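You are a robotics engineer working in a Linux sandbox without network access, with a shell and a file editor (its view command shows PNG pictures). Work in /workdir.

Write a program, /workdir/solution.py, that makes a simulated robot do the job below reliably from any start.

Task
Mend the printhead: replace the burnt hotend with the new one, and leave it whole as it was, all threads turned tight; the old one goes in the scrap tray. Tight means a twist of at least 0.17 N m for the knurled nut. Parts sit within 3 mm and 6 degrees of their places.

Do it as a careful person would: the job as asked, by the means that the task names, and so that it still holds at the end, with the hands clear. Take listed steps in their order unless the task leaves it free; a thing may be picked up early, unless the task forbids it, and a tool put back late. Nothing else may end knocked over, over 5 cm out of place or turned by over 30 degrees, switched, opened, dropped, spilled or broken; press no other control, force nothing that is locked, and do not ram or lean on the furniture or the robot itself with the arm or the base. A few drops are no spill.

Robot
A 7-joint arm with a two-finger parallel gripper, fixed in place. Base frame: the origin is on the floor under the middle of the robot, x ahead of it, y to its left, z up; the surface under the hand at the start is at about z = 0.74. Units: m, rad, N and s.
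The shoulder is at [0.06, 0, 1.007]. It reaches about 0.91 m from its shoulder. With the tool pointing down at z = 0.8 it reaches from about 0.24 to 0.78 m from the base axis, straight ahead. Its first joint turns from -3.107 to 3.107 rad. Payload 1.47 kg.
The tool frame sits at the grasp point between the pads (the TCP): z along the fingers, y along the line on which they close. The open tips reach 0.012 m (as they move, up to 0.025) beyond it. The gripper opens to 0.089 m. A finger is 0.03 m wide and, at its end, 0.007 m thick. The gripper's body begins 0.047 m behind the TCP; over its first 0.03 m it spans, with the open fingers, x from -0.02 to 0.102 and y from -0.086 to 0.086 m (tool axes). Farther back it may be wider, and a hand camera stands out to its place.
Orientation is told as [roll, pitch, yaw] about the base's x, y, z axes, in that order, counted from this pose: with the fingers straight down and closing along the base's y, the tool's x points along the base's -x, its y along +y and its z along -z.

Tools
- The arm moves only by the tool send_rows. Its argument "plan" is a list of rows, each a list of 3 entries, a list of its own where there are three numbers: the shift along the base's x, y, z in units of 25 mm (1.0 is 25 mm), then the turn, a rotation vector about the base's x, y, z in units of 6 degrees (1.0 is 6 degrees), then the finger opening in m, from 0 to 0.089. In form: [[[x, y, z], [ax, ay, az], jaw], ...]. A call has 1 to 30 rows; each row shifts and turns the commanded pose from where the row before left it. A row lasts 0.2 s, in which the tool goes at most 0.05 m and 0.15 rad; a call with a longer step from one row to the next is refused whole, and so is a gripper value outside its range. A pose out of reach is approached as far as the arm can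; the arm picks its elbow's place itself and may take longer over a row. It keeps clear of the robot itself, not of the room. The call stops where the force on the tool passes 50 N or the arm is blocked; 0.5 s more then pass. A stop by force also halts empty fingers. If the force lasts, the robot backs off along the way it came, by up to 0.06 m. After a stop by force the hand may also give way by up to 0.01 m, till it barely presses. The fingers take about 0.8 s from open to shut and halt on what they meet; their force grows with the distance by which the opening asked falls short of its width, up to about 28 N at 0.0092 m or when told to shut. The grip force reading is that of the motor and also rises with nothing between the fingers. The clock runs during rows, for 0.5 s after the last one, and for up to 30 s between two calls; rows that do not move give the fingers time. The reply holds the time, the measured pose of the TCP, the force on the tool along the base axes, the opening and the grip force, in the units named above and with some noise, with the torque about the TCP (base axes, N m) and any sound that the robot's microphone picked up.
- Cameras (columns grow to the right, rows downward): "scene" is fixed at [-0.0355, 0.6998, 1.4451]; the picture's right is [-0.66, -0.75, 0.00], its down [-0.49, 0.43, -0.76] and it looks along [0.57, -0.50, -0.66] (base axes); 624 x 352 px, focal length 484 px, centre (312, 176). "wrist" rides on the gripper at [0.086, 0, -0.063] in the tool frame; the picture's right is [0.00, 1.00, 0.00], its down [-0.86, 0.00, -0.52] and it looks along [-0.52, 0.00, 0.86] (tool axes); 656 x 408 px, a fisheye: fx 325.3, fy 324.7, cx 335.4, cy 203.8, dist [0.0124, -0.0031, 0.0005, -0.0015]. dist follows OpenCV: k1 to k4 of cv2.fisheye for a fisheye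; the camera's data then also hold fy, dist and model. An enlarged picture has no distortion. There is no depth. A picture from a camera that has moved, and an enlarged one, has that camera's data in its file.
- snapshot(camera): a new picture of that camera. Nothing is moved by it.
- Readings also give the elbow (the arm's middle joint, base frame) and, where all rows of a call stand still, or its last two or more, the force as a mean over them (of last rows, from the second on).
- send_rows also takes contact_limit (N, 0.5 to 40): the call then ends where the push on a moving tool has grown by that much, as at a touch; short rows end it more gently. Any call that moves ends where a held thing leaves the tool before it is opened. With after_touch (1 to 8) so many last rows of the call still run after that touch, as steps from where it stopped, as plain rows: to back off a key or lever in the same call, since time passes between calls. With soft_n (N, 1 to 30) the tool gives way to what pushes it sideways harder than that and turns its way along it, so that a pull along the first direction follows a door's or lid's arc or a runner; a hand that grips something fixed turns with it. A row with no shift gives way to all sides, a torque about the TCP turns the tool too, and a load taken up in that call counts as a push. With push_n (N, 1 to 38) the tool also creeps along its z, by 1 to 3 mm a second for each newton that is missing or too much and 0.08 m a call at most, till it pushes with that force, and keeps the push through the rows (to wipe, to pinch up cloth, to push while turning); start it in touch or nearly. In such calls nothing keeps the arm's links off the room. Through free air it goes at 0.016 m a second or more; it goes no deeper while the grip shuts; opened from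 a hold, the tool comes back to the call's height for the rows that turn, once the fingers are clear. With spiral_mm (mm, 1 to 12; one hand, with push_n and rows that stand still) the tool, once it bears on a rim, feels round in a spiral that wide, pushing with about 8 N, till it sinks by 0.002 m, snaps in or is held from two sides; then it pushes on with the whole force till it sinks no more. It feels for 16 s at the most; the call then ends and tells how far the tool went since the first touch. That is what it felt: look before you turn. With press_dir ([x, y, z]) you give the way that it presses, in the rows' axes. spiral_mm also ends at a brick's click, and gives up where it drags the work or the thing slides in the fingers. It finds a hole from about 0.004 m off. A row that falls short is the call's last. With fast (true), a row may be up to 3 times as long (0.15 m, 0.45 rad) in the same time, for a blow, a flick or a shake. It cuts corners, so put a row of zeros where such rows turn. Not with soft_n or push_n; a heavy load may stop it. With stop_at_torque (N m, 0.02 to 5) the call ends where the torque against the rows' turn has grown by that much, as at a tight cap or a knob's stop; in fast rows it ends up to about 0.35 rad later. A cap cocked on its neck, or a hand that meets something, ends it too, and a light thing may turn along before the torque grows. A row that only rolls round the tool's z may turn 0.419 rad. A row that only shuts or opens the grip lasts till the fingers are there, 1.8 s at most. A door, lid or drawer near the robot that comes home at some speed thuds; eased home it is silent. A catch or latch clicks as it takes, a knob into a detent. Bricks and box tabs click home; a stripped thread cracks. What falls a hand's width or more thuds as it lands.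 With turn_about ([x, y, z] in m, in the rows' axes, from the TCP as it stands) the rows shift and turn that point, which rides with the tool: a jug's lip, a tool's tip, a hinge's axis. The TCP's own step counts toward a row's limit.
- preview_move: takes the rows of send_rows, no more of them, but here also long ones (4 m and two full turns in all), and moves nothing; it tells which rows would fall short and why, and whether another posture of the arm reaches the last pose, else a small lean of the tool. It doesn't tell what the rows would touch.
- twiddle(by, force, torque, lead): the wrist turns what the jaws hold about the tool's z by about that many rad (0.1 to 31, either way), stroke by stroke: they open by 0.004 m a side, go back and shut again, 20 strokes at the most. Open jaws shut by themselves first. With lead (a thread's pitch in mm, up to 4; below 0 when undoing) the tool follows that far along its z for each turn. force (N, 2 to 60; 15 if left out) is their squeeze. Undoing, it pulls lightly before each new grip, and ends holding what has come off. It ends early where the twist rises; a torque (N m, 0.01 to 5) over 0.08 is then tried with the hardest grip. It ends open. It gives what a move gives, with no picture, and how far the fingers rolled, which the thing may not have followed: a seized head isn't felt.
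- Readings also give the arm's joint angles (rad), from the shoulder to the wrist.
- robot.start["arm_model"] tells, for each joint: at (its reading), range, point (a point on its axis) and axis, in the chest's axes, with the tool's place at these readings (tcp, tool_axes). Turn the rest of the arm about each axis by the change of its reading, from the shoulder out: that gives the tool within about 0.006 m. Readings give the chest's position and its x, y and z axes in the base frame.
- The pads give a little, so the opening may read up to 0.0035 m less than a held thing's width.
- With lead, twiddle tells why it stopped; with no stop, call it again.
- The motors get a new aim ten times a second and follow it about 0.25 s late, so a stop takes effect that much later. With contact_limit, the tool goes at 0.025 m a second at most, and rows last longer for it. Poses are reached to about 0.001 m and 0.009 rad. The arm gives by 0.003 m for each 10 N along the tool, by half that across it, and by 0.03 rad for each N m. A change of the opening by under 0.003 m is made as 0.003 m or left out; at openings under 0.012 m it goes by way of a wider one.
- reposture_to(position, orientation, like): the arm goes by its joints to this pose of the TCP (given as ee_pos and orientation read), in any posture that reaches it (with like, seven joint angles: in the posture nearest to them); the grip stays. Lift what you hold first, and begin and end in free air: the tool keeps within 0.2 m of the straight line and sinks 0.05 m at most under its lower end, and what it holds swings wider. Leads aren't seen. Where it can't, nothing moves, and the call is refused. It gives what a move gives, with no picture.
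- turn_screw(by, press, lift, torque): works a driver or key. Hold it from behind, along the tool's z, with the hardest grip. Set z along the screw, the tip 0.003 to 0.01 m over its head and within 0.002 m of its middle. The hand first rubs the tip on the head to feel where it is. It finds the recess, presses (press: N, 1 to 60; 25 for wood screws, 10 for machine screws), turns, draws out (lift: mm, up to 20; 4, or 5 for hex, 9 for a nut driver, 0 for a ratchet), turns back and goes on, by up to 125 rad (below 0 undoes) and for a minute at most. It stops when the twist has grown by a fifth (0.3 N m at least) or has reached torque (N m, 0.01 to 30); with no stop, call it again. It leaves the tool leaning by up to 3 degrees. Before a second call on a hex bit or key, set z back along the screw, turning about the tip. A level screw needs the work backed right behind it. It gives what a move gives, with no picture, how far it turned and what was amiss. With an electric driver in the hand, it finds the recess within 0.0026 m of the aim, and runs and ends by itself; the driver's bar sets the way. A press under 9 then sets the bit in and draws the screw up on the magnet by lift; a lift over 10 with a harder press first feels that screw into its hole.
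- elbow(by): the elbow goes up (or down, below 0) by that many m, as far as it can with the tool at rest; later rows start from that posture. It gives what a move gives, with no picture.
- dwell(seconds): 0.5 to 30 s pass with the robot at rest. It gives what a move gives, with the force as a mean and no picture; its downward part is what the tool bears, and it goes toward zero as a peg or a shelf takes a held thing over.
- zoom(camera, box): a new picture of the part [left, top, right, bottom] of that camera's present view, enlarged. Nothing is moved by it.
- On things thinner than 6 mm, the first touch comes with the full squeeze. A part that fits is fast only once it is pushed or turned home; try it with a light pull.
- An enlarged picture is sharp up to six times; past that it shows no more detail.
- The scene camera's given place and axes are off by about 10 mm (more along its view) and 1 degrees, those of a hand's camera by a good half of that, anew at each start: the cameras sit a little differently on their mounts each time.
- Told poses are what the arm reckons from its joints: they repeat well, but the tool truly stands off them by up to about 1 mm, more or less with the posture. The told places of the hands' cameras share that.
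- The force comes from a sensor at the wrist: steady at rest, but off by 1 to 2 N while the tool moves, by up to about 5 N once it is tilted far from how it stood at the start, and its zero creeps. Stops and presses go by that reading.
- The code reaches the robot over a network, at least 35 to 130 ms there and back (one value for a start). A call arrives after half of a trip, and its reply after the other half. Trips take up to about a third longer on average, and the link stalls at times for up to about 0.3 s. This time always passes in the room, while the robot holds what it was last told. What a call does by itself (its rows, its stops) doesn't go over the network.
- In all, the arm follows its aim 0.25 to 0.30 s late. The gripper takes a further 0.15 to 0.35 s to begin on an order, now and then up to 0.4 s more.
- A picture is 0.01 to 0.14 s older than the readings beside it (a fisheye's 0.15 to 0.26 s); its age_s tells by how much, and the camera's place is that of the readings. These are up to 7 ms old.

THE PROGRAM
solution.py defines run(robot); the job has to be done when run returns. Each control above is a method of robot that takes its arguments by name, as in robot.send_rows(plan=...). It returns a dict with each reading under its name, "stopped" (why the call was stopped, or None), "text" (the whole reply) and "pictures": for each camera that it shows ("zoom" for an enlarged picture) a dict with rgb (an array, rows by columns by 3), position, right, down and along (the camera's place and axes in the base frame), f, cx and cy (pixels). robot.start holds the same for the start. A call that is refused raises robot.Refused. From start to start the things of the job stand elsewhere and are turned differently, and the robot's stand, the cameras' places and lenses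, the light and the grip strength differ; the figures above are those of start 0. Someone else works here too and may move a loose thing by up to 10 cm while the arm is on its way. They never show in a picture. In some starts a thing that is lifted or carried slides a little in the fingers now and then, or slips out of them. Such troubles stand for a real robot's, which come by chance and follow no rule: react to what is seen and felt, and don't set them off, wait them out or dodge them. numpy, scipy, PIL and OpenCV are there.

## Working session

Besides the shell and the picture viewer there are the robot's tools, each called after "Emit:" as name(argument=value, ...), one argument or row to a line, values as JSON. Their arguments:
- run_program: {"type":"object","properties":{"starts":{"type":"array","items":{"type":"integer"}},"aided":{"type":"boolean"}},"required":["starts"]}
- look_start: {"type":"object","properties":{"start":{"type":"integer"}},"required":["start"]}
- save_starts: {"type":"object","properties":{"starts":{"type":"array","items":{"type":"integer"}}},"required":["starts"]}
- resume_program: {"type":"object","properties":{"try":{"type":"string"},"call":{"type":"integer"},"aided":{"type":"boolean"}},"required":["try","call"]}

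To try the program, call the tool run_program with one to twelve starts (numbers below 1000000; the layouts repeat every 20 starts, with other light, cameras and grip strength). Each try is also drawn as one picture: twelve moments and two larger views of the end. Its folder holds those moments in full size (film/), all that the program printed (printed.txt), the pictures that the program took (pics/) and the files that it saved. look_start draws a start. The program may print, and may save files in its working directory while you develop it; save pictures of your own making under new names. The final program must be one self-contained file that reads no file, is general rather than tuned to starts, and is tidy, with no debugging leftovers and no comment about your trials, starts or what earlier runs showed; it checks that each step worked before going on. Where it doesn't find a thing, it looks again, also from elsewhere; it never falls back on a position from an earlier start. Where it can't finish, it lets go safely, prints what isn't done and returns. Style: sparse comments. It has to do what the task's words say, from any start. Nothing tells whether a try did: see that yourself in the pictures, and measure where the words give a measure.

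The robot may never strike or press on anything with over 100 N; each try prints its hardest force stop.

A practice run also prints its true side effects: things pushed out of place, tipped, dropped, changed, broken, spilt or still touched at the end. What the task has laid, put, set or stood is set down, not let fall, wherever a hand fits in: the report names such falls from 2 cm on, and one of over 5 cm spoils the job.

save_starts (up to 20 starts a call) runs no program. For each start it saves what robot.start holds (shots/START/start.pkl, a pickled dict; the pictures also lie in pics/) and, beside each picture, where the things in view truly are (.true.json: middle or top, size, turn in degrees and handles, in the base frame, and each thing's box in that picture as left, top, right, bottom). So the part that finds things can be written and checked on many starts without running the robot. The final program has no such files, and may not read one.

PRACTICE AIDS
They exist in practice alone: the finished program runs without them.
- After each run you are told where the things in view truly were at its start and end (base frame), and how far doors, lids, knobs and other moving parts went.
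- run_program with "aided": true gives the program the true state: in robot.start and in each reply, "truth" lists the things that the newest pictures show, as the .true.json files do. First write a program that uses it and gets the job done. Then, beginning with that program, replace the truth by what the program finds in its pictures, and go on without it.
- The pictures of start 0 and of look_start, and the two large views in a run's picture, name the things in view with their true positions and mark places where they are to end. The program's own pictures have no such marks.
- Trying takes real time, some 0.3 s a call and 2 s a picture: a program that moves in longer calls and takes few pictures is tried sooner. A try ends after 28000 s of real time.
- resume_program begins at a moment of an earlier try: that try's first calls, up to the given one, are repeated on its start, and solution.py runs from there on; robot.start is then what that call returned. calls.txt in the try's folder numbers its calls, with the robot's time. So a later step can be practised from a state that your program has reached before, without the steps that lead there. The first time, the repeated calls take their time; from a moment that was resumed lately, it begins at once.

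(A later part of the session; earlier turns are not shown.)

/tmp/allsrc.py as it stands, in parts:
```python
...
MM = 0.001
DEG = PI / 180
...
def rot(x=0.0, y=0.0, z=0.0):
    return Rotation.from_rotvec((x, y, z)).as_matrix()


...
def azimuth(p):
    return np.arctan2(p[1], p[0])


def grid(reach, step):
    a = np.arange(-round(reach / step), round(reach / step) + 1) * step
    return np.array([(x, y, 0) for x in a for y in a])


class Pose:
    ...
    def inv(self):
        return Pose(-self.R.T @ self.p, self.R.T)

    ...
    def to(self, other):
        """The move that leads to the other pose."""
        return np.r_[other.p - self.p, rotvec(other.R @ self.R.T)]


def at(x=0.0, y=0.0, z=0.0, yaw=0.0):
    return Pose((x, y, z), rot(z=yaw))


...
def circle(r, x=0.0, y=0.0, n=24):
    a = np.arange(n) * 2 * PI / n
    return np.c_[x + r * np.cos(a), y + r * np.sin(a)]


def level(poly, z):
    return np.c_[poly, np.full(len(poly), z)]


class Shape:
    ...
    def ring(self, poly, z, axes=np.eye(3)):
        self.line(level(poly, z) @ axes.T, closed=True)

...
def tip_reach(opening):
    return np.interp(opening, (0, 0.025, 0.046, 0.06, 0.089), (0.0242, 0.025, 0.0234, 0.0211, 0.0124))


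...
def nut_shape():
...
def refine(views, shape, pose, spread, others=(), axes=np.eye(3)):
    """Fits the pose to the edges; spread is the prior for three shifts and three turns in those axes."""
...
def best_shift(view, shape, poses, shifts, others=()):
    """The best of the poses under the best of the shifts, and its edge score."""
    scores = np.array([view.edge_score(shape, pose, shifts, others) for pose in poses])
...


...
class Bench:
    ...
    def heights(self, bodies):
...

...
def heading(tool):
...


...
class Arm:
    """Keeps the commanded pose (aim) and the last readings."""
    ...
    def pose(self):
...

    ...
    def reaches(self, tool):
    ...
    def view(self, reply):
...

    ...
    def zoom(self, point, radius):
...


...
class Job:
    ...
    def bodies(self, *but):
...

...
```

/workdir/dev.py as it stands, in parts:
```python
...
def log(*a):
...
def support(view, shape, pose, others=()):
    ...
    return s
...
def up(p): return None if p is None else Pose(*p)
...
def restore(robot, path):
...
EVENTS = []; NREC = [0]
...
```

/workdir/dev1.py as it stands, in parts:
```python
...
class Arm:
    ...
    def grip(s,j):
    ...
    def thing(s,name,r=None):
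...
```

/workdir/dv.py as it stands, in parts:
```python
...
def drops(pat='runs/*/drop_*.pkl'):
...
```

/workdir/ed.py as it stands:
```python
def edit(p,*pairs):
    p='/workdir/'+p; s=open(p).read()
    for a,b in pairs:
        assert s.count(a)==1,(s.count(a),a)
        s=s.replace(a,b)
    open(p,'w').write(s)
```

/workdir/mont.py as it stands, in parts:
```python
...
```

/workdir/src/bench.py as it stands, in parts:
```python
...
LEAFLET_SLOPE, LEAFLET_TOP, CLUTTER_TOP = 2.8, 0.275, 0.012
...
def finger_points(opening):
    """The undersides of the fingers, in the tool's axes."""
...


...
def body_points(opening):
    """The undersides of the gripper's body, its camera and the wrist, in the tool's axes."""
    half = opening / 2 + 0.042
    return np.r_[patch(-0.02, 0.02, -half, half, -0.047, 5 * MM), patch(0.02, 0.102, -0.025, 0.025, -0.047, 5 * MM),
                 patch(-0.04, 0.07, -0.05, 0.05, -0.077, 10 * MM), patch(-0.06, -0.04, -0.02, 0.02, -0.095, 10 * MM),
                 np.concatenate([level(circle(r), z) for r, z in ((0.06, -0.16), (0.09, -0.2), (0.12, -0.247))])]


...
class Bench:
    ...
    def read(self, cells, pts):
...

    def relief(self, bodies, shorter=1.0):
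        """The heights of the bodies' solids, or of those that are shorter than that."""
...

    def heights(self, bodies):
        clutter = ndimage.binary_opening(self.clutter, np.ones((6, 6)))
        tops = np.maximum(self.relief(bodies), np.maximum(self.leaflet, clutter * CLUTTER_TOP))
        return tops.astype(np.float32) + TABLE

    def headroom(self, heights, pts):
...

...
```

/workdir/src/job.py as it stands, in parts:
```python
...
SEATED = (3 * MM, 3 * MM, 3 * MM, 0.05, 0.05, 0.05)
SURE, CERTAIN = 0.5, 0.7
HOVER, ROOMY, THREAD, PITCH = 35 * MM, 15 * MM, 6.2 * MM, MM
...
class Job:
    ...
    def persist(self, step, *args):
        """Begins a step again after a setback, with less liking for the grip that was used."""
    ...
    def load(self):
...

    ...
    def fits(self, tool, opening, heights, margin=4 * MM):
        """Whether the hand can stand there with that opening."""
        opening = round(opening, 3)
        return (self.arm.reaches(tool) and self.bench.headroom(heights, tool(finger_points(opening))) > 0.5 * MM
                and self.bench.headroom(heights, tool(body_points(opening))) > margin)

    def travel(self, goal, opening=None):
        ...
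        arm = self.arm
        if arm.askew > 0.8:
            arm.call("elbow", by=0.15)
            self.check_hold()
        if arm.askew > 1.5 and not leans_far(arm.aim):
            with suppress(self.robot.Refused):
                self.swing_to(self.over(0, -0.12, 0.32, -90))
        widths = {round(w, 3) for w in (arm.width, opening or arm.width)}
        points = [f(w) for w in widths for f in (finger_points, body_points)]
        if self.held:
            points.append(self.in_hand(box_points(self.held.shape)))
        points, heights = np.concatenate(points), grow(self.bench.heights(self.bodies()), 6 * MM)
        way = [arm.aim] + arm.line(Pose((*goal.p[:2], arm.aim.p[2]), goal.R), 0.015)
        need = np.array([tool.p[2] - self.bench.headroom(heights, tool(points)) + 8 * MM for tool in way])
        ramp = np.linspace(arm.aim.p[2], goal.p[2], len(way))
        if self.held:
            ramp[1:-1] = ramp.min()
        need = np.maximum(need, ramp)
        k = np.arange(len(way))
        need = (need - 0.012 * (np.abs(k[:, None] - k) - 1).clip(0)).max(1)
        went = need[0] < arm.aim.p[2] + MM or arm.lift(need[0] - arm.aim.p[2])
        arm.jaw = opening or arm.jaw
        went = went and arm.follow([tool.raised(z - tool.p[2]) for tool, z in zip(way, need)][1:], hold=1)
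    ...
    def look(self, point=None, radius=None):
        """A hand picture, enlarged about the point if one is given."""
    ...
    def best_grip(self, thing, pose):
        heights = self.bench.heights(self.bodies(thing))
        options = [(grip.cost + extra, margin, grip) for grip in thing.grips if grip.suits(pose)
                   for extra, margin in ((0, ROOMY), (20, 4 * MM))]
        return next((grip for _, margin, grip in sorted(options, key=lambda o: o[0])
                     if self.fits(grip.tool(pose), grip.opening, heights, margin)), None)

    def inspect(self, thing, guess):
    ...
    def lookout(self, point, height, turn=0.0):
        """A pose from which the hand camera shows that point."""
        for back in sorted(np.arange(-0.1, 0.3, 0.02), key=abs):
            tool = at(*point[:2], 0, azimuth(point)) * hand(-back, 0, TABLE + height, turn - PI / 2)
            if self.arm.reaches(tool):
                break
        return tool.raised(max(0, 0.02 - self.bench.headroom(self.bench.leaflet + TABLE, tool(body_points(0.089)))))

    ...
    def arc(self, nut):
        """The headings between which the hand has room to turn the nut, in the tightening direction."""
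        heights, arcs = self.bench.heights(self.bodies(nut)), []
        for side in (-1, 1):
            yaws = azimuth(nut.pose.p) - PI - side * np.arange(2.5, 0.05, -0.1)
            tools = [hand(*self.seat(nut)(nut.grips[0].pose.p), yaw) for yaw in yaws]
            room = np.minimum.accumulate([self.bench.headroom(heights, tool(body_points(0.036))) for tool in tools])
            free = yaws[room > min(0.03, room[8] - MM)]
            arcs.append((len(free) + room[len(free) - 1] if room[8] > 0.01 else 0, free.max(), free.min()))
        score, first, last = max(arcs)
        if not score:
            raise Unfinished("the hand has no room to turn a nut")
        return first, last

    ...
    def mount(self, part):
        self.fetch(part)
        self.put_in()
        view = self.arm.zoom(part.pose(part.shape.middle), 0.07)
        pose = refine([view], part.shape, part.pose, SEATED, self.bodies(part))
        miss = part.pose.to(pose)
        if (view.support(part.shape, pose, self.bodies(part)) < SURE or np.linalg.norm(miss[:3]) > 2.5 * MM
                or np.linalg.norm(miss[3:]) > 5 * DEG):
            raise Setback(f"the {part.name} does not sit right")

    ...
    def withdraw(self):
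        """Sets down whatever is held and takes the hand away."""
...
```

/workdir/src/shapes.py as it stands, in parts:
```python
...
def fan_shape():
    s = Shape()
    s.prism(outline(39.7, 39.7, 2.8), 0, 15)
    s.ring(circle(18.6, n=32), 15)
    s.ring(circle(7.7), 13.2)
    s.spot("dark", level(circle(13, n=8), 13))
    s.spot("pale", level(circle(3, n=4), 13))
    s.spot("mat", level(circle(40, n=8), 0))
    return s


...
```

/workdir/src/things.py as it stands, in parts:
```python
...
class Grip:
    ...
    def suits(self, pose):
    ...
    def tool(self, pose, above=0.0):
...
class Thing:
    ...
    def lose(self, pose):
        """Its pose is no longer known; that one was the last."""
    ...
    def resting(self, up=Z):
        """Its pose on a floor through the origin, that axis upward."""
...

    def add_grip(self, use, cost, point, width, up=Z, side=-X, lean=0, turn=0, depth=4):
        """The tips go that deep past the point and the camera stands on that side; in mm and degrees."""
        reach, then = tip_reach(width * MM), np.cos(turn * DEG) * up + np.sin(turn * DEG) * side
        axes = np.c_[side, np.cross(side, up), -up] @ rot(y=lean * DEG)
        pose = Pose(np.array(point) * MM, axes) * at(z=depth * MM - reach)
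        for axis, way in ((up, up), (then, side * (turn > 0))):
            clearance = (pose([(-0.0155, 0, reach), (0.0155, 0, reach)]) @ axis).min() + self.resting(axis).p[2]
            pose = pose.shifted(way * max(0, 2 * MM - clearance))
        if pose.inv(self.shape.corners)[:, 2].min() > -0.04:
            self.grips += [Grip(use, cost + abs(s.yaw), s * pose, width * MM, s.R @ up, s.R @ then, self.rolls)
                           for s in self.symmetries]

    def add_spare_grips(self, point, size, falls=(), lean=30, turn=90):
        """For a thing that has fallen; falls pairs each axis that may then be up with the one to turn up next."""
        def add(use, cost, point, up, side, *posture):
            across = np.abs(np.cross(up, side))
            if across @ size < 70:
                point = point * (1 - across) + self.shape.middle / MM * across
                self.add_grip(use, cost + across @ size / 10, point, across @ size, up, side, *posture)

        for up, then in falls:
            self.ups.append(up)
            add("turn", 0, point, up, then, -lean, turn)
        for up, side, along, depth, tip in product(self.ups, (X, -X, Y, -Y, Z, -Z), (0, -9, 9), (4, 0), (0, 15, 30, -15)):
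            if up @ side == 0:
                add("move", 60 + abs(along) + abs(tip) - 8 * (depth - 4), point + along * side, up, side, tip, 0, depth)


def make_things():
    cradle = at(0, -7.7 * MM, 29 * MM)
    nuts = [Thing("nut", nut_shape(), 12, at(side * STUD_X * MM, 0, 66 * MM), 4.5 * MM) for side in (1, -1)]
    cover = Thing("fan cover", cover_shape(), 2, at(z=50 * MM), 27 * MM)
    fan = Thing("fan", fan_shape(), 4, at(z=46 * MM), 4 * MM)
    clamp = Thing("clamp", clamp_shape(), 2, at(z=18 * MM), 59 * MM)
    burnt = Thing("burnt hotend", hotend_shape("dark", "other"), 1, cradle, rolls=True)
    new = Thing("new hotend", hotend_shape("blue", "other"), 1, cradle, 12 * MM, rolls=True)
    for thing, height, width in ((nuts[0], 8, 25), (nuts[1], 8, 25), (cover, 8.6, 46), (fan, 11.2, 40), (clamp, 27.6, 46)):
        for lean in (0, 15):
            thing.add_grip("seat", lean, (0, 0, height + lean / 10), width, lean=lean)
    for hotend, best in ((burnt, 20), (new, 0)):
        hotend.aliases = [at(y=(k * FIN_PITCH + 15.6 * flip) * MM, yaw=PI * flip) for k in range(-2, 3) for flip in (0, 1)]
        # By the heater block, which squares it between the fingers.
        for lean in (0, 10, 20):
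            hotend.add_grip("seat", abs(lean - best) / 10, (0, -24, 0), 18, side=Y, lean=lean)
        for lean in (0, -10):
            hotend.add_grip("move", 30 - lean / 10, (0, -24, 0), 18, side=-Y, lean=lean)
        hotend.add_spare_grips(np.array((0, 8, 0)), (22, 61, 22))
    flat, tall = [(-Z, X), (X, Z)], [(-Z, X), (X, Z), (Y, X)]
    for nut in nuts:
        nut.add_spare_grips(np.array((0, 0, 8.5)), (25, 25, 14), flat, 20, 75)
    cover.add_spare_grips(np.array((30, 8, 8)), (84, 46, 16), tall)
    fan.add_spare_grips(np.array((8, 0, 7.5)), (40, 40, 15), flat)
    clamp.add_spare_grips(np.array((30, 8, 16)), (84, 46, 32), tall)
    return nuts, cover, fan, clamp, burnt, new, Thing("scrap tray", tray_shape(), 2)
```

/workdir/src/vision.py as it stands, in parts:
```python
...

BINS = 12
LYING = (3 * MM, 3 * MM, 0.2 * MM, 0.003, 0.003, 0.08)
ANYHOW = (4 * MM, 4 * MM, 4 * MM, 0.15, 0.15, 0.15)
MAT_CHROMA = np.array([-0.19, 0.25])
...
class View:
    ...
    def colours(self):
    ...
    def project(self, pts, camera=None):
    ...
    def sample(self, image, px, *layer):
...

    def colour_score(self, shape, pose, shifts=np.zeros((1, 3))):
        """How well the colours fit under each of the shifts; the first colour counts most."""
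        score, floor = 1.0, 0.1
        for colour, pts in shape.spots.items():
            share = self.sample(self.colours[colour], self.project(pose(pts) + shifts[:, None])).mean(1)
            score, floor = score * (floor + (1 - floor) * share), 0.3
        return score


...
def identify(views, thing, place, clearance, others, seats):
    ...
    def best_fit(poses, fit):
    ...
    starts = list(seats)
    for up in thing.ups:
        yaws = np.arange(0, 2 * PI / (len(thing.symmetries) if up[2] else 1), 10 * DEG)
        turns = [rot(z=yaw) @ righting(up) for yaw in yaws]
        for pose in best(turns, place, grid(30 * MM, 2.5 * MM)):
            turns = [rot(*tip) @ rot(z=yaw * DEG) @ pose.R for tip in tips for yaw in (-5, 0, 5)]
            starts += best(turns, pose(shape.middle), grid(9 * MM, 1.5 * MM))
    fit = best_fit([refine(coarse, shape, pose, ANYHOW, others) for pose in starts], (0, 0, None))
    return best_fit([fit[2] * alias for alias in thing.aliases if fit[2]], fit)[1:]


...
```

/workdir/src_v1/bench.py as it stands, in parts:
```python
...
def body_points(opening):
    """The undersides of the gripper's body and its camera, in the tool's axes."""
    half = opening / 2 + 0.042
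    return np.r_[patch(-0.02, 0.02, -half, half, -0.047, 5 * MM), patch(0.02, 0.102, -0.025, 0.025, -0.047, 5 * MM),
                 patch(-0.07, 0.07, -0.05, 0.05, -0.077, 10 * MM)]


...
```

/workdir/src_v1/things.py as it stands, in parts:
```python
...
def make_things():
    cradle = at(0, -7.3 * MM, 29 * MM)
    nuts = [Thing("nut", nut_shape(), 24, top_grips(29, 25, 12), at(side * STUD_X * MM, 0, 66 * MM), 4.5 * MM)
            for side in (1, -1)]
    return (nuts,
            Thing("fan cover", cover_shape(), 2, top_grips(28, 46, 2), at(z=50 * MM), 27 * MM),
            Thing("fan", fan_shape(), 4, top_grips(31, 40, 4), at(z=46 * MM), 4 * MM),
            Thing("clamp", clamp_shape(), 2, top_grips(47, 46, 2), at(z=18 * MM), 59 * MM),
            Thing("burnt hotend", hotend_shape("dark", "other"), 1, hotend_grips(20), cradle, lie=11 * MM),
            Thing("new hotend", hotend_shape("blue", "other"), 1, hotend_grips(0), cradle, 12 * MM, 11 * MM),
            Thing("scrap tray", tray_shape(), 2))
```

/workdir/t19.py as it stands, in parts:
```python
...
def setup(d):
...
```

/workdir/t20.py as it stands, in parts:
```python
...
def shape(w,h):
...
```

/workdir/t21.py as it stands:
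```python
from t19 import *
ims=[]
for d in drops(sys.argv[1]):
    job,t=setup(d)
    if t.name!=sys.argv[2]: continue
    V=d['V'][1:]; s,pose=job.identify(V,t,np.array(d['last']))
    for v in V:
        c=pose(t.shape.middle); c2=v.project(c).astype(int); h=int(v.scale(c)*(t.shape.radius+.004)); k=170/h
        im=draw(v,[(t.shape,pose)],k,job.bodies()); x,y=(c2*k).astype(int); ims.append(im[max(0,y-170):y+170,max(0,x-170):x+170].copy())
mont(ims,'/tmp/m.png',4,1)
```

```bash
cd /workdir && grep -B3 "not gripped" runs/034_start13/log.txt | grep -E "'d': \[0.0, 0.0, 0.0\]" | cut -c1-150 | awk 'NR%2==1'; grep -B12 -m1 "not gripped" runs/034_start13/log.txt | cut -c1-210; cat > t26.py <<'EOF'
from vt import *
n=make_things()[0][0]
seen=set()
for g in n.grips:
    if g.up[2]<-0.9 and abs(g.pose.R[1,1])>0.999 and g.pose.R[0,0]>0:
        T=n.resting(g.up)*g.pose; r=tip_reach(g.width); tips=T([(-.0155,0,r),(.0155,0,r)])*1e3
        print(g.use,round(g.cost,1),'lean',round(np.arcsin(T.R[2,0])/DEG),'tips',tips[:,[0,2]].round(1).tolist())
EOF
python3 t26.py
```

```text
  143  {'n': 1, 'd': [0.0, 0.0, 0.0]} t225.0 [0.6528,0.0015,0.7725] [0.002,0.525,-2.887] [-1.1,0.3,2.0] 0.0 21.7 -0.02 j3,7 0.319 -0.874 
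  170  {'n': 1, 'd': [0.0, 0.0, 0.0]} t265.0 [0.6575,0.0152,0.7736] [-0.009,0.529,2.787] [-0.8,0.1,2.4] 0.0 22.0 0.0 j3,7 -0.473 0.36 
  196  {'n': 1, 'd': [0.0, 0.0, 0.0]} t305.3 [0.6585,0.0086,0.7731] [0.0,0.527,2.874] [-1.0,-0.3,2.7] 0.0 22.2 -0.01 j3,7 -0.384 0.056 
  223  {'n': 1, 'd': [0.0, 0.0, 0.0]} t345.3 [0.6607,-0.0006,0.7734] [0.002,0.524,-3.056] [-1.0,0.2,2.7] 0.0 21.8 -0.02 j3,7 0.077 -0.782 
  134  {'n': 20, 'd': [-18.4, -4.1, -92.8]} t216.9 [0.6517,0.0023,0.8102] [0.002,0.524,-2.878] [-0.7,0.1,-0.5] 0.036 0.0 -0.03 j3,7 0.241 -0.829 
  135  {'contact_limit': 8, 'n': 2, 'd': [0.0, 0.0, -3.9]} t217.9 [0.6519,0.0021,0.8067] [0.002,0.524,-2.878] [-0.7,0.4,-1.0] 0.036 0.0 -0.03 j3,7 0.25 -0.836 
    fit#136 nut support 0.84 [671.6, 6.6, 753.6] yaw 4.1 tilt 180.0 fx [63.4, 106.4, 13.6] yaw 94.1 tilt 180.0
  137  {'n': 2, 'd': [-0.1, -0.3, 0.0]} t219.3 [0.6518,0.0021,0.8066] [0.002,0.524,-2.878] [-0.4,0.4,-1.0] 0.036 0.0 -0.03 j3,7 0.25 -0.836 
    fit#138 nut support 0.84 [671.6, 6.6, 753.6] yaw 3.6 tilt 180.0 fx [63.4, 106.3, 13.6] yaw 93.6 tilt 180.0
  139  {'n': 1, 'd': [-0.0, -0.0, -8.0]} t220.4 [0.6521,0.0025,0.7981] [0.002,0.524,-2.878] [-0.3,0.0,-0.9] 0.036 0.0 0.0 j3,7 0.269 -0.85 
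  140  {'contact_limit': 6, 'n': 7, 'd': [0.0, 0.0, -27.0]} t222.5 [0.6516,0.002,0.7709] [0.002,0.524,-2.878] [-0.9,-0.2,-0.8] 0.036 0.1 0.0 j3,7 0.326 -0.883 
    fit#141 nut support 0.84 [671.3, 6.6, 753.6] yaw 3.6 tilt 180.0 fx [63.4, 106.0, 13.6] yaw 93.6 tilt 180.0
  142  {'n': 1, 'd': [0.6, -0.4, 0.4]} t223.5 [0.6525,0.0014,0.7721] [0.002,0.524,-2.878] [-0.9,0.1,-0.7] 0.036 0.1 -0.02 j3,7 0.323 -0.881 
  143  {'n': 1, 'd': [0.0, 0.0, 0.0]} t225.0 [0.6528,0.0015,0.7725] [0.002,0.525,-2.887] [-1.1,0.3,2.0] 0.0 21.7 -0.02 j3,7 0.319 -0.874 
  144  {'n': 1, 'd': [0.0, 0.0, 0.0]} t226.4 [0.6526,0.0015,0.7714] [0.002,0.525,-2.887] [-0.7,0.3,-0.4] 0.036 0.1 -0.04 j3,7 0.321 -0.876 
  145  {'n': 4, 'd': [-1.0, 0.4, 34.6]} t227.9 [0.6517,0.0018,0.8062] [0.002,0.527,-2.878] [-0.6,0.0,-0.9] 0.036 0.0 -0.01 j3,7 0.262 -0.836 
!! Setback the nut was not gripped well
turn 2.5 lean -20 tips [[13.8, 12.6], [-15.3, 2.0]]
move 62.5 lean 0 tips [[15.5, 2.0], [-15.5, 2.0]]
move 77.5 lean 15 tips [[13.9, 2.0], [-16.0, 10.0]]
move 92.5 lean 30 tips [[11.4, 2.0], [-15.4, 17.5]]
move 77.5 lean -15 tips [[16.0, 10.0], [-13.9, 2.0]]
move 94.5 lean 0 tips [[15.5, 5.1], [-15.5, 5.1]]
move 109.5 lean 15 tips [[15.0, 2.0], [-15.0, 10.0]]
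move 124.5 lean 30 tips [[13.4, 2.0], [-13.4, 17.5]]
move 109.5 lean -15 tips [[15.0, 10.0], [-15.0, 2.0]]
move 71.5 lean 0 tips [[24.5, 2.0], [-6.5, 2.0]]
move 86.5 lean 15 tips [[22.9, 2.0], [-7.0, 10.0]]
move 101.5 lean 30 tips [[20.4, 2.0], [-6.4, 17.5]]
move 86.5 lean -15 tips [[25.0, 10.0], [-4.9, 2.0]]
move 103.5 lean 0 tips [[24.5, 5.1], [-6.5, 5.1]]
move 118.5 lean 15 tips [[24.0, 2.0], [-6.0, 10.0]]
move 133.5 lean 30 tips [[22.4, 2.0], [-4.4, 17.5]]
move 118.5 lean -15 tips [[24.0, 10.0], [-6.0, 2.0]]
move 71.5 lean 0 tips [[6.5, 2.0], [-24.5, 2.0]]
move 86.5 lean 15 tips [[4.9, 2.0], [-25.0, 10.0]]
move 101.5 lean 30 tips [[2.4, 2.0], [-24.4, 17.5]]
move 86.5 lean -15 tips [[7.0, 10.0], [-22.9, 2.0]]
move 103.5 lean 0 tips [[6.5, 5.1], [-24.5, 5.1]]
move 118.5 lean 15 tips [[6.0, 2.0], [-24.0, 10.0]]
move 133.5 lean 30 tips [[4.4, 2.0], [-22.4, 17.5]]
move 118.5 lean -15 tips [[6.0, 10.0], [-24.0, 2.0]]
move 65.6 lean 0 tips [[15.5, 2.0], [-15.5, 2.0]]
move 80.6 lean 15 tips [[13.9, 2.0], [-16.0, 10.0]]
move 95.6 lean 30 tips [[11.4, 2.0], [-15.4, 17.5]]
move 80.6 lean -15 tips [[16.0, 10.0], [-13.9, 2.0]]
move 97.6 lean 0 tips [[15.5, 5.1], [-15.5, 5.1]]
move 112.6 lean 15 tips [[15.0, 2.0], [-15.0, 10.0]]
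move 127.6 lean 30 tips [[13.4, 2.0], [-13.4, 17.5]]
move 112.6 lean -15 tips [[15.0, 10.0], [-15.0, 2.0]]
move 74.6 lean 0 tips [[24.5, 2.0], [-6.5, 2.0]]
move 89.6 lean 15 tips [[22.9, 2.0], [-7.0, 10.0]]
move 104.6 lean 30 tips [[20.4, 2.0], [-6.4, 17.5]]
move 89.6 lean -15 tips [[25.0, 10.0], [-4.9, 2.0]]
move 106.6 lean 0 tips [[24.5, 5.1], [-6.5, 5.1]]
move 121.6 lean 15 tips [[24.0, 2.0], [-6.0, 10.0]]
move 136.6 lean 30 tips [[22.4, 2.0], [-4.4, 17.5]]
move 121.6 lean -15 tips [[24.0, 10.0], [-6.0, 2.0]]
move 74.6 lean 0 tips [[6.5, 2.0], [-24.5, 2.0]]
move 89.6 lean 15 tips [[4.9, 2.0], [-25.0, 10.0]]
move 104.6 lean 30 tips [[2.4, 2.0], [-24.4, 17.5]]
move 89.6 lean -15 tips [[7.0, 10.0], [-22.9, 2.0]]
move 106.6 lean 0 tips [[6.5, 5.1], [-24.5, 5.1]]
move 121.6 lean 15 tips [[6.0, 2.0], [-24.0, 10.0]]
move 136.6 lean 30 tips [[4.4, 2.0], [-22.4, 17.5]]
move 121.6 lean -15 tips [[6.0, 10.0], [-24.0, 2.0]]
move 64.1 lean 0 tips [[15.5, 2.0], [-15.5, 2.0]]
move 79.1 lean 15 tips [[13.9, 2.0], [-16.0, 10.0]]
move 94.1 lean 30 tips [[11.4, 2.0], [-15.4, 17.5]]
move 79.1 lean -15 tips [[16.0, 10.0], [-13.9, 2.0]]
move 96.1 lean 0 tips [[15.5, 5.1], [-15.5, 5.1]]
move 111.1 lean 15 tips [[15.0, 2.0], [-15.0, 10.0]]
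move 126.1 lean 30 tips [[13.4, 2.0], [-13.4, 17.5]]
move 111.1 lean -15 tips [[15.0, 10.0], [-15.0, 2.0]]
move 73.1 lean 0 tips [[24.5, 2.0], [-6.5, 2.0]]
move 88.1 lean 15 tips [[22.9, 2.0], [-7.0, 10.0]]
move 103.1 lean 30 tips [[20.4, 2.0], [-6.4, 17.5]]
move 88.1 lean -15 tips [[25.0, 10.0], [-4.9, 2.0]]
move 105.1 lean 0 tips [[24.5, 5.1], [-6.5, 5.1]]
move 120.1 lean 15 tips [[24.0, 2.0], [-6.0, 10.0]]
move 135.1 lean 30 tips [[22.4, 2.0], [-4.4, 17.5]]
move 120.1 lean -15 tips [[24.0, 10.0], [-6.0, 2.0]]
move 73.1 lean 0 tips [[6.5, 2.0], [-24.5, 2.0]]
move 88.1 lean 15 tips [[4.9, 2.0], [-25.0, 10.0]]
move 103.1 lean 30 tips [[2.4, 2.0], [-24.4, 17.5]]
move 88.1 lean -15 tips [[7.0, 10.0], [-22.9, 2.0]]
move 105.1 lean 0 tips [[6.5, 5.1], [-24.5, 5.1]]
move 120.1 lean 15 tips [[6.0, 2.0], [-24.0, 10.0]]
move 135.1 lean 30 tips [[4.4, 2.0], [-22.4, 17.5]]
move 120.1 lean -15 tips [[6.0, 10.0], [-24.0, 2.0]]
move 64.1 lean 0 tips [[15.5, 2.0], [-15.5, 2.0]]
move 79.1 lean 15 tips [[13.9, 2.0], [-16.0, 10.0]]
move 94.1 lean 30 tips [[11.4, 2.0], [-15.4, 17.5]]
move 79.1 lean -15 tips [[16.0, 10.0], [-13.9, 2.0]]
move 96.1 lean 0 tips [[15.5, 5.1], [-15.5, 5.1]]
move 111.1 lean 15 tips [[15.0, 2.0], [-15.0, 10.0]]
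move 126.1 lean 30 tips [[13.4, 2.0], [-13.4, 17.5]]
move 111.1 lean -15 tips [[15.0, 10.0], [-15.0, 2.0]]
move 73.1 lean 0 tips [[24.5, 2.0], [-6.5, 2.0]]
move 88.1 lean 15 tips [[22.9, 2.0], [-7.0, 10.0]]
move 103.1 lean 30 tips [[20.4, 2.0], [-6.4, 17.5]]
move 88.1 lean -15 tips [[25.0, 10.0], [-4.9, 2.0]]
move 105.1 lean 0 tips [[24.5, 5.1], [-6.5, 5.1]]
move 120.1 lean 15 tips [[24.0, 2.0], [-6.0, 10.0]]
move 135.1 lean 30 tips [[22.4, 2.0], [-4.4, 17.5]]
move 120.1 lean -15 tips [[24.0, 10.0], [-6.0, 2.0]]
move 73.1 lean 0 tips [[6.5, 2.0], [-24.5, 2.0]]
move 88.1 lean 15 tips [[4.9, 2.0], [-25.0, 10.0]]
move 103.1 lean 30 tips [[2.4, 2.0], [-24.4, 17.5]]
move 88.1 lean -15 tips [[7.0, 10.0], [-22.9, 2.0]]
move 105.1 lean 0 tips [[6.5, 5.1], [-24.5, 5.1]]
move 120.1 lean 15 tips [[6.0, 2.0], [-24.0, 10.0]]
move 135.1 lean 30 tips [[4.4, 2.0], [-22.4, 17.5]]
move 120.1 lean -15 tips [[6.0, 10.0], [-24.0, 2.0]]
```

```bash
cd /workdir && python3 - <<'EOF'
from ed import edit
edit('src/bench.py',('''    """The undersides of the gripper's body, its camera and the wrist, in the tool's axes."""
''','''    """The undersides of the gripper's body and its camera, in the tool's axes."""
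'''),('''                 np.concatenate([level(circle(r), z) for r, z in ((0.06, -0.16), (0.09, -0.2), (0.12, -0.247))])]
''','''                 level(circle(0.06), -0.16)]


def hand_points(tool, opening):
    """The gripper's body and the wrist, whose housing bulges toward the robot, in base axes."""
    back = -at(yaw=azimuth(tool.p))(X)
    wrist = [tool(level(circle(r), z)) + (r - 0.05) * back for r, z in ((0.07, -0.2), (0.085, -0.247))]
    return np.concatenate([tool(body_points(opening)), *wrist])
'''))
edit('src/job.py',('self.bench.headroom(heights, tool(body_points(opening))) > margin','self.bench.headroom(heights, hand_points(tool, opening)) > margin'),
('''        points = [f(w) for w in widths for f in (finger_points, body_points)]
''','''        points = [finger_points(w) for w in widths]
'''),
('''        need = np.array([tool.p[2] - self.bench.headroom(heights, tool(points)) + 8 * MM for tool in way])
''','''        gaps = [self.bench.headroom(heights, np.r_[tool(points), hand_points(tool, max(widths))]) for tool in way]
        need = arm.aim.p[2] - np.array(gaps) + 8 * MM
'''),
('tool(body_points(0.089))','hand_points(tool, 0.089)'),('tool(body_points(0.036))','hand_points(tool, 0.036)'))
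edit('src/things.py',('''lean=0, turn=0, depth=4):
        """The tips go that deep past the point and the camera stands on that side; in mm and degrees."""
        reach, then = tip_reach(width * MM), np.cos(turn * DEG) * up + np.sin(turn * DEG) * side
        axes = np.c_[side, np.cross(side, up), -up] @ rot(y=lean * DEG)
        pose = Pose(np.array(point) * MM, axes) * at(z=depth * MM - reach)
''','''lean=0, turn=0, depth=4, along=0):
        """The tips go that deep past the point and the camera stands on that side; in mm and degrees."""
        reach, then = tip_reach(width * MM), np.cos(turn * DEG) * up + np.sin(turn * DEG) * side
        axes = np.c_[side, np.cross(side, up), -up] @ rot(y=lean * DEG)
        pose = Pose((point + along * side) * MM, axes) * at(z=depth * MM - reach)
'''),
('''        if pose.inv(self.shape.corners)[:, 2].min() > -0.04:
''','''        x, _, z = pose.inv(np.array(point) * MM)
        bites = use != "move" or abs(x) < 13.5 * MM and z < reach + 1.5 * MM
        if bites and pose.inv(self.shape.corners)[:, 2].min() > -0.04:
'''),
('''                add("move", 60 + abs(along) + abs(tip) - 8 * (depth - 4), point + along * side, up, side, tip, 0, depth)
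''','''                add("move", 60 + abs(along) + abs(tip) + 8 * (4 - depth), point, up, side, tip, 0, depth, along)
'''),('(0, -9, 9), (4, 0), (0, 15, 30, -15)):','(0, -7, 7), (4, 0), (0, 15, -15, 30, -30)):'))
EOF
cat > t26.py <<'EOF'
from t19 import *
t0=time.time(); T=make_things(); print(round(time.time()-t0,1),'s',[len(t.grips) for t in [T[0][0],*T[1:]]])
d=list(drops('runs/034_start13/drop_*.pkl'))
job,t=setup(d[0]); st=pickle.load(open('runs/034_start13/state_1.pkl','rb')); b=job.bench; b.frame=Pose(*st['bench'][0]); b.bare,b.clutter,b.leaflet=st['bench'][1],st['bench'][2],st['bench'][3].astype(float)
job.arm=Arm.__new__(Arm); job.arm.shoulder=st['shoulder']; F=job.fixture.pose
for u in (63,0,-60):
  print('u',u,'foot',round(1e3*next(v for v in np.arange(0,.3,.001) if b.read(b.leaflet,F((u*MM,v,0)))>0)),end=': ')
  for v in (70,90,107,114,120):
    for up in (Z,-Z):
        p=F*at(u*MM,v*MM)*t.resting(up); g=job.best_grip(t,p)
        print(v,g and f"{g.use[0]}{g.cost:.0f}/{np.arcsin(g.tool(p).R[2,0])/DEG:.0f}",end=', ')
  print()
EOF
python3 t26.py; python3 t21.py 'runs/034_start5/drop_*.pkl' nut; awk '/===== mount fan$/{f=1} /===== mount fan cover/{f=0} f' runs/034_start8/log.txt | grep -E "fit#|limit|!!" | sed -E 's/support//; s/ \[[^]]*\] yaw [-0-9.]+ tilt [0-9.]+ fx/ fx/' | cut -c1-150 | sed -n 4,14p
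```

```text
0.4 s [3312, 498, 1136, 530, 109, 109, 0]
u 63 foot 122: 70 s15/15, 70 t6/-20, 90 s2/0, 90 t5/-20, 107 m92/30, 107 None, 114 None, 114 None, 120 None, 120 None, 
u 0 foot 128: 70 s16/15, 70 m78/15, 90 s16/15, 90 t2/-20, 107 m92/30, 107 m132/30, 114 m124/30, 114 None, 120 None, 120 None, 
u -60 foot 130: 70 s16/15, 70 t2/-20, 90 s1/0, 90 t2/-20, 107 m70/0, 107 t4/-20, 114 m92/30, 114 None, 120 None, 120 None, 
    fit#385 fan  0.70 fx [-85.7, -115.4, 0.0] yaw 0.1 tilt 0.0
  395  {'contact_limit': 8, 'n': 4, 'd': [0.0, 0.0, -27.0]} t595.5 [0.4631,0.2689,0.8287] [-0.002,0.002,-1.572] [0.1,0.0,-0.1] 0.04 28.0 0.0 j3,7 0.52
    fit#396 fan (held)  0.92 fx [1.0, -1.7, 56.4] yaw 0.1 tilt 0.2
    fit#396 clamp  0.79 fx [-0.1, -0.3, 18.0] yaw -0.1 tilt 0.0
  398  {'contact_limit': 2.5, 'n': 10, 'd': [0.0, 0.0, -9.5]} t599.1 [0.4659,0.2695,0.8207] [-0.065,0.061,-1.579] [-0.3,-0.1,0.5] 0.04 27.8 0.0 j3,7 0
  400  {'contact_limit': 12, 'n': 6, 'd': [-3.1, 2.3, -1.4]} t602.6 [0.4655,0.2686,0.8191] [-0.001,-0.005,-1.574] [-0.2,-0.1,0.2] 0.04 28.2 0.01 j3,7 
  402  {'contact_limit': 4, 'n': 4, 'd': [0.0, 0.0, -3.7]} t605.1 [0.4639,0.2697,0.8168] [-0.001,-0.003,-1.574] [-0.5,-0.9,2.9] 0.04 28.2 0.01 j3,7 0.
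    fit#405 fan  0.41 fx [-0.4, 0.4, 45.6] yaw 0.1 tilt 0.1
!! Setback the fan does not sit right
    fit#407 fan  0.77 fx [-1.0, -0.8, 46.0] yaw -0.1 tilt 0.0
  409  {'contact_limit': 6, 'n': 7, 'd': [0.0, 0.0, -27.0]} t617.0 [0.4632,0.2691,0.818] [-0.004,-0.005,1.569] [-0.4,0.0,0.3] 0.0508 0.0 0.0 j3,7 0.15
```

View /tmp/m.png

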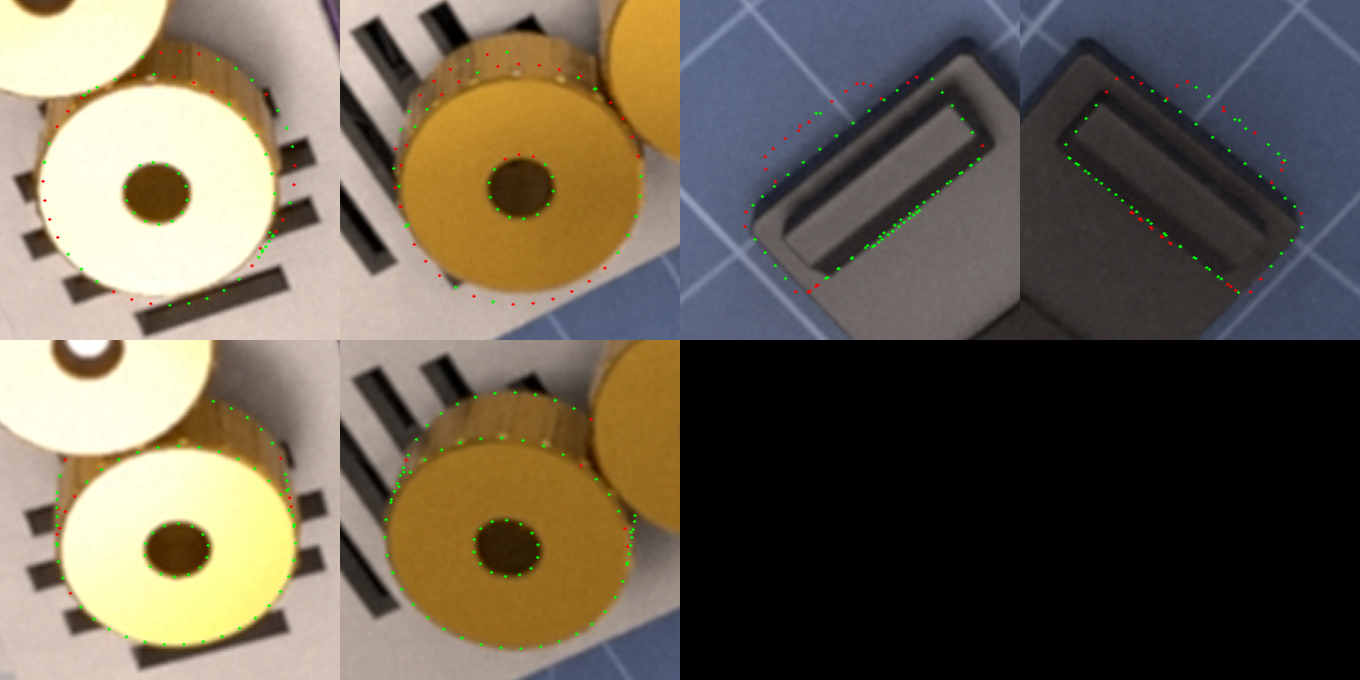

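```bash
cd /workdir && cat >> t26.py <<'EOF'
H=b.heights(job.bodies())
for v in (107,114):
    p=F*at(63*MM,v*MM)*t.resting(-Z); R=[]
    for g in t.grips:
        if g.suits(p) and job.arm.reaches(g.tool(p)):
            T=g.tool(p); a=T(finger_points(.036)); c=hand_points(T,.036); ha=a[:,2]-b.read(H,a); hc=c[:,2]-b.read(H,c)
            R.append((round(min(ha.min()-.0005,hc.min()-.004)*1e3,1),round(g.cost),round(np.arcsin(T.R[2,0])/DEG),round(heading(T)/DEG),(T.inv(a[ha.argmin()])*1e3).round().tolist(),round(ha.min()*1e3,1),(T.inv(c[hc.argmin()])*1e3).round().tolist(),round(hc.min()*1e3,1)))
    for r in sorted(set(map(str,R)),key=lambda s:-eval(s)[0])[:4]: print(v,r)
print([round(1e3*next(v for v in np.arange(0,.3,.001) if b.read(b.leaflet,F((u*MM,v,0)))>0)) for u in range(-240,241,30)])
EOF
python3 t26.py | tail -n 9
```

```text
107 (np.float64(-9.7), 133, 30, -180, [16.0, 18.0, 24.0], np.float64(-4.2), [102.0, -2.0, -47.0], np.float64(-5.7))
107 (np.float64(-9.7), 132, 30, -180, [16.0, 18.0, 24.0], np.float64(-4.2), [102.0, -2.0, -47.0], np.float64(-5.7))
107 (np.float64(-9.7), 135, 30, -180, [16.0, 18.0, 24.0], np.float64(-4.2), [102.0, -2.0, -47.0], np.float64(-5.7))
107 (np.float64(-11.4), 103, 0, -30, [-16.0, 25.0, 24.0], np.float64(-10.9), [102.0, -25.0, -47.0], np.float64(0.1))
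114 (np.float64(-31.4), 103, 0, -30, [-15.0, 32.0, 16.0], np.float64(-30.9), [-40.0, 50.0, -77.0], np.float64(-21.7))
114 (np.float64(-31.4), 102, 0, -30, [-15.0, 32.0, 16.0], np.float64(-30.9), [-40.0, 50.0, -77.0], np.float64(-21.7))
114 (np.float64(-31.4), 104, 0, -30, [-15.0, 32.0, 16.0], np.float64(-30.9), [-40.0, 50.0, -77.0], np.float64(-21.7))
114 (np.float64(-31.9), 4, -20, -30, [-15.0, 23.0, 24.0], np.float64(-31.4), [102.0, -25.0, -47.0], np.float64(-25.9))
[136, 136, 136, 135, 133, 132, 130, 127, 128, 126, 122, 121, 121, 122, 134, 134, 134]
```

View /workdir/runs/034_start13/map1.png

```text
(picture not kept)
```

```bash
cd /workdir && python3 - <<'EOF'
from ed import edit
edit('src/bench.py',('''    def heights(self, bodies):
        clutter = ndimage.binary_opening(self.clutter, np.ones((6, 6)))
        tops = np.maximum(self.relief(bodies), np.maximum(self.leaflet, clutter * CLUTTER_TOP))
''','''    def heights(self, bodies, give=0.0):
        """The leaflet is taken to stand back by give."""
        clutter = ndimage.binary_opening(self.clutter, np.ones((6, 6)))
        tops = np.maximum(self.relief(bodies), np.maximum(self.leaflet - give * LEAFLET_SLOPE, clutter * CLUTTER_TOP))
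'''))
edit('src/job.py',('''        heights = self.bench.heights(self.bodies(thing))
        options = [(grip.cost + extra, margin, grip) for grip in thing.grips if grip.suits(pose)
                   for extra, margin in ((0, ROOMY), (20, 4 * MM))]
        return next((grip for _, margin, grip in sorted(options, key=lambda o: o[0])
                     if self.fits(grip.tool(pose), grip.opening, heights, margin)), None)
''','''        """The cheapest grip with room; only as a last resort may the hand brush the leaflet."""
        tiers = [(extra, self.bench.heights(self.bodies(thing), give), margin) for extra, give, margin in
                 ((0, 0, ROOMY), (20, 0, 4 * MM), (150, 4 * MM, 4 * MM), (250, 9 * MM, 4 * MM))]
        options = [(grip.cost + extra, grip, room) for grip in thing.grips if grip.suits(pose) for extra, *room in tiers]
        return next((grip for _, grip, room in sorted(options, key=lambda o: o[0])
                     if self.fits(grip.tool(pose), grip.opening, *room)), None)
'''))
edit('src/things.py',('nut_shape(), 12,','nut_shape(), 24,'))
edit('src/vision.py',('''    return best_fit([fit[2] * alias for alias in thing.aliases if fit[2]], fit)[1:]
''','''    _, support, pose = best_fit([fit[2] * alias for alias in thing.aliases if fit[2]], fit)
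    if pose and max(view.share(shape, pose, shape.colour)[0] for view in coarse) < 0.2:
        support *= 0.8
    return support, pose
'''),
('''    def colour_score(self, shape, pose, shifts=np.zeros((1, 3))):
        """How well the colours fit under each of the shifts; the first colour counts most."""
        score, floor = 1.0, 0.1
        for colour, pts in shape.spots.items():
            share = self.sample(self.colours[colour], self.project(pose(pts) + shifts[:, None])).mean(1)
            score, floor = score * (floor + (1 - floor) * share), 0.3
''','''    def share(self, shape, pose, colour, shifts=UNMOVED):
        return self.sample(self.colours[colour], self.project(pose(shape.spots[colour]) + shifts[:, None])).mean(1)

    def colour_score(self, shape, pose, shifts=UNMOVED):
        """How well the colours fit under each of the shifts; the first colour counts most."""
        score, floor = 1.0, 0.1
        for colour in shape.spots:
            score, floor = score * (floor + (1 - floor) * self.share(shape, pose, colour, shifts)), 0.3
'''),('BINS = 12\n','BINS = 12\nUNMOVED = np.zeros((1, 3))\n'))
EOF
python3 t26.py | head -n 4; OMP_NUM_THREADS=1 OPENBLAS_NUM_THREADS=1 python3 t19.py 'runs/02[69]*/drop_*.pkl' 'runs/03[124]*/drop_*.pkl' | sed 's/np.float64//g'; python3 fitview.py 034_start8 1.0 405 407
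```

```text
0.5 s [6624, 498, 1136, 530, 109, 109, 0]
u 63 foot 122: 70 s15/15, 70 t6/-20, 90 s2/0, 90 t5/-20, 107 m92/30, 107 t5/-20, 114 m124/30, 114 None, 120 None, 120 None, 
u 0 foot 128: 70 s16/15, 70 m78/15, 90 s1/0, 90 t2/-20, 107 m92/30, 107 m132/30, 114 m124/30, 114 m132/30, 120 m92/30, 120 None, 
u -60 foot 130: 70 s16/15, 70 t2/-20, 90 s1/0, 90 t2/-20, 107 s1/0, 107 t4/-20, 114 m70/0, 114 m70/-0, 120 m70/0, 120 m70/-0, 
BAD 026_00 nut near1 s0.86 err[-1, 0, -3] tilt 180/165 5s
BAD 029_14 fan cover near0 s0.59 err[61, -116, 44] tilt 73/0 17s
BAD 029_15 fan cover near0 s0.51 err[42, -112, 37] tilt 107/0 17s
BAD 034_00 nut near1 s0.59 err[3, 0, 0] tilt 18/0 5s
BAD 034_01 nut near0 s0.54 err[155, -80, -61] tilt 73/0 5s
48 cases 5 bad; true: [(0.79), (0.81), (0.84), (0.85), (0.85), (0.85), (0.85), (0.85)] false: [0, (0.51), (0.54), (0.59), (0.59), (0.86)] max time 20
```

View /tmp/fit.png

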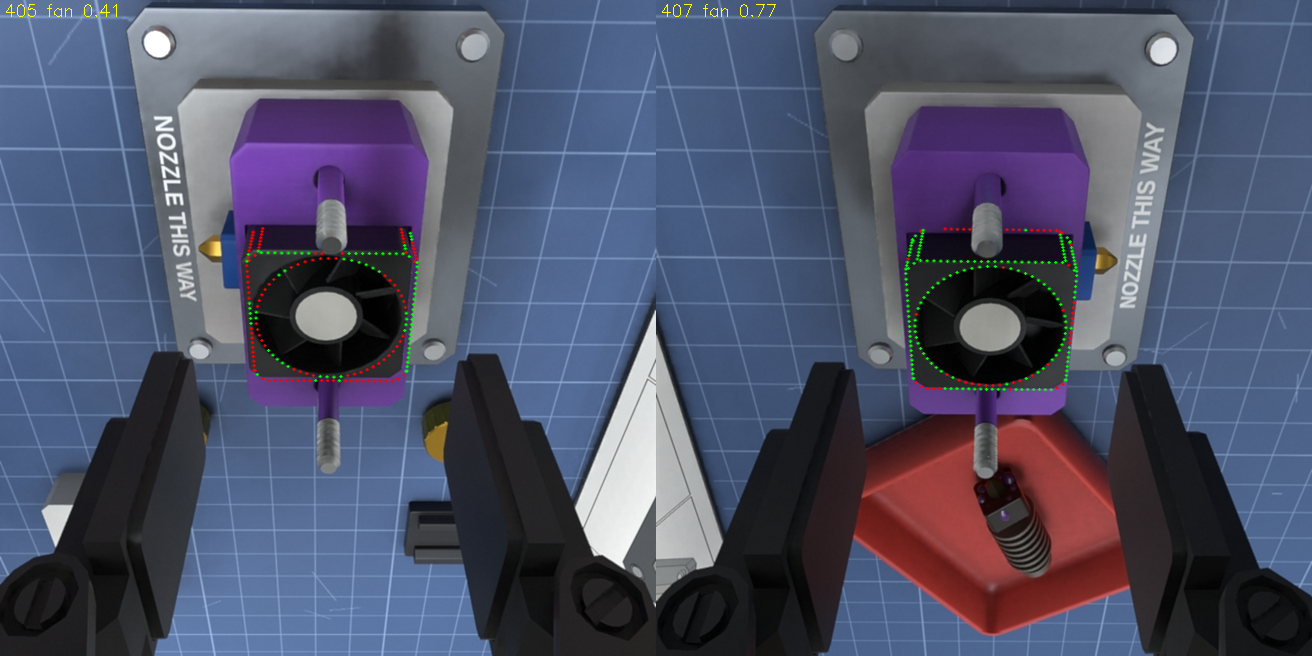

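```bash
cd /workdir && python3 - <<'EOF'
from ed import edit
edit('src/shapes.py',('    s.ring(circle(7.7), 13.2)\n',''))
edit('src/job.py',('''        view = self.arm.zoom(part.pose(part.shape.middle), 0.07)
        pose = refine([view], part.shape, part.pose, SEATED, self.bodies(part))
        miss = part.pose.to(pose)
        if (view.support(part.shape, pose, self.bodies(part)) < SURE or np.linalg.norm(miss[:3]) > 2.5 * MM
''','''        view, others = self.look(part.pose(part.shape.middle), 0.07), self.bodies(part)
        pose, _ = best_shift(view, part.shape, [part.pose], grid(1.5 * MM, 0.5 * MM), others)
        pose = refine([view], part.shape, pose, SEATED, others)
        miss = part.pose.to(pose)
        if (view.support(part.shape, pose, others) < SURE or np.linalg.norm(miss[:3]) > 2.5 * MM
'''))
EOF
cat > e10.py <<'EOF'
# resume in mid-step: seed.txt = "RUN STATE LOSTTHING step:thing ..."
ARGS=open('/workdir/seed.txt').read().split()
def run(robot):
    job=restore(robot,f'/workdir/runs/{ARGS[0]}/state_{ARGS[1]}.pkl'); a=job.arm
    a.now=robot.start; a.aim=a.pose; a.jaw=min(.089,a.width)
    T=dict(nut=job.nuts[0],nut1=job.nuts[1],cover=job.cover,fan=job.fan,clamp=job.clamp,new=job.new,burnt=job.burnt)
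    if ARGS[2] in T: T[ARGS[2]].lose(a.pose); job.grip=T[ARGS[2]].grips[0]
    for item in ARGS[3:]:
        step,name=item.split(':'); EVENTS.clear()
        try:
            log('=====',item); job.persist(getattr(job,step),T[name])
        except Exception as e:
            log(traceback.format_exc()); print(item,*EVENTS,repr(e)); return
        print(item,*EVENTS)
    job.withdraw()
_pick=Job.pick
def pick(job,thing):
    _pick(job,thing); EVENTS.append(f'{job.grip.use[0]}{job.grip.cost:.0f}')
Job.pick=pick
EOF
echo "034_start13 1 nut take_off:nut screw_on:nut" > seed.txt; python3 build.py dev.py e10.py
```

```text
(no output)
```

Emit:
resume_program(
  try="034_start13",
  call=122,
  aided=true,
)

```text
start 13: the program ran to its end; ended at 555 s after 239 calls; force stops 0; side effects: none; picture: runs/035_start13/film.png
truly, at the start (base frame, m): new hotend middle [0.573, 0.2, 0.751], turned 42.0 degrees; purple clamp middle [0.565, 0.07, 0.774], turned -90.0 degrees; black fan middle [0.565, 0.07, 0.793], turned -90.0 degrees; grey fan cover middle [0.565, 0.07, 0.798], turned -90.0 degrees; knurled nut middle [0.565, 0.103, 0.813], turned -90.0 degrees; knurled nut middle [0.565, 0.037, 0.813], turned -90.0 degrees; burnt hotend middle [0.558, 0.07, 0.769], turned -90.0 degrees; scrap tray top [0.58, 0.319, 0.744], turned -74.0 degrees; scrap tray middle [0.58, 0.319, 0.753], turned -74.0 degrees; orange filament spool middle [0.495, 0.6, 0.816], turned -85.0 degrees
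truly, at the end (base frame, m): new hotend middle [0.573, 0.2, 0.751], turned 42.0 degrees; purple clamp middle [0.565, 0.07, 0.774], turned -90.0 degrees; black fan middle [0.565, 0.07, 0.793], turned -90.0 degrees; grey fan cover middle [0.565, 0.07, 0.798], turned -90.0 degrees; knurled nut middle [0.565, 0.103, 0.813], turned -90.0 degrees; knurled nut middle [0.565, 0.037, 0.813], turned 141.0 degrees; burnt hotend middle [0.558, 0.07, 0.769], turned -90.0 degrees; scrap tray top [0.58, 0.319, 0.744], turned -74.0 degrees; leaflet middle [0.793, 0.12, 0.873], turned -93.0 degrees; scrap tray middle [0.58, 0.319, 0.753], turned -74.0 degrees
take_off:nut [0.85 e0 t180/180] the fingers met something at the nut [0.90 e0 t180/180] t3
screw_on:nut t3 s0 [0.85 e1 t1/0] s1
```

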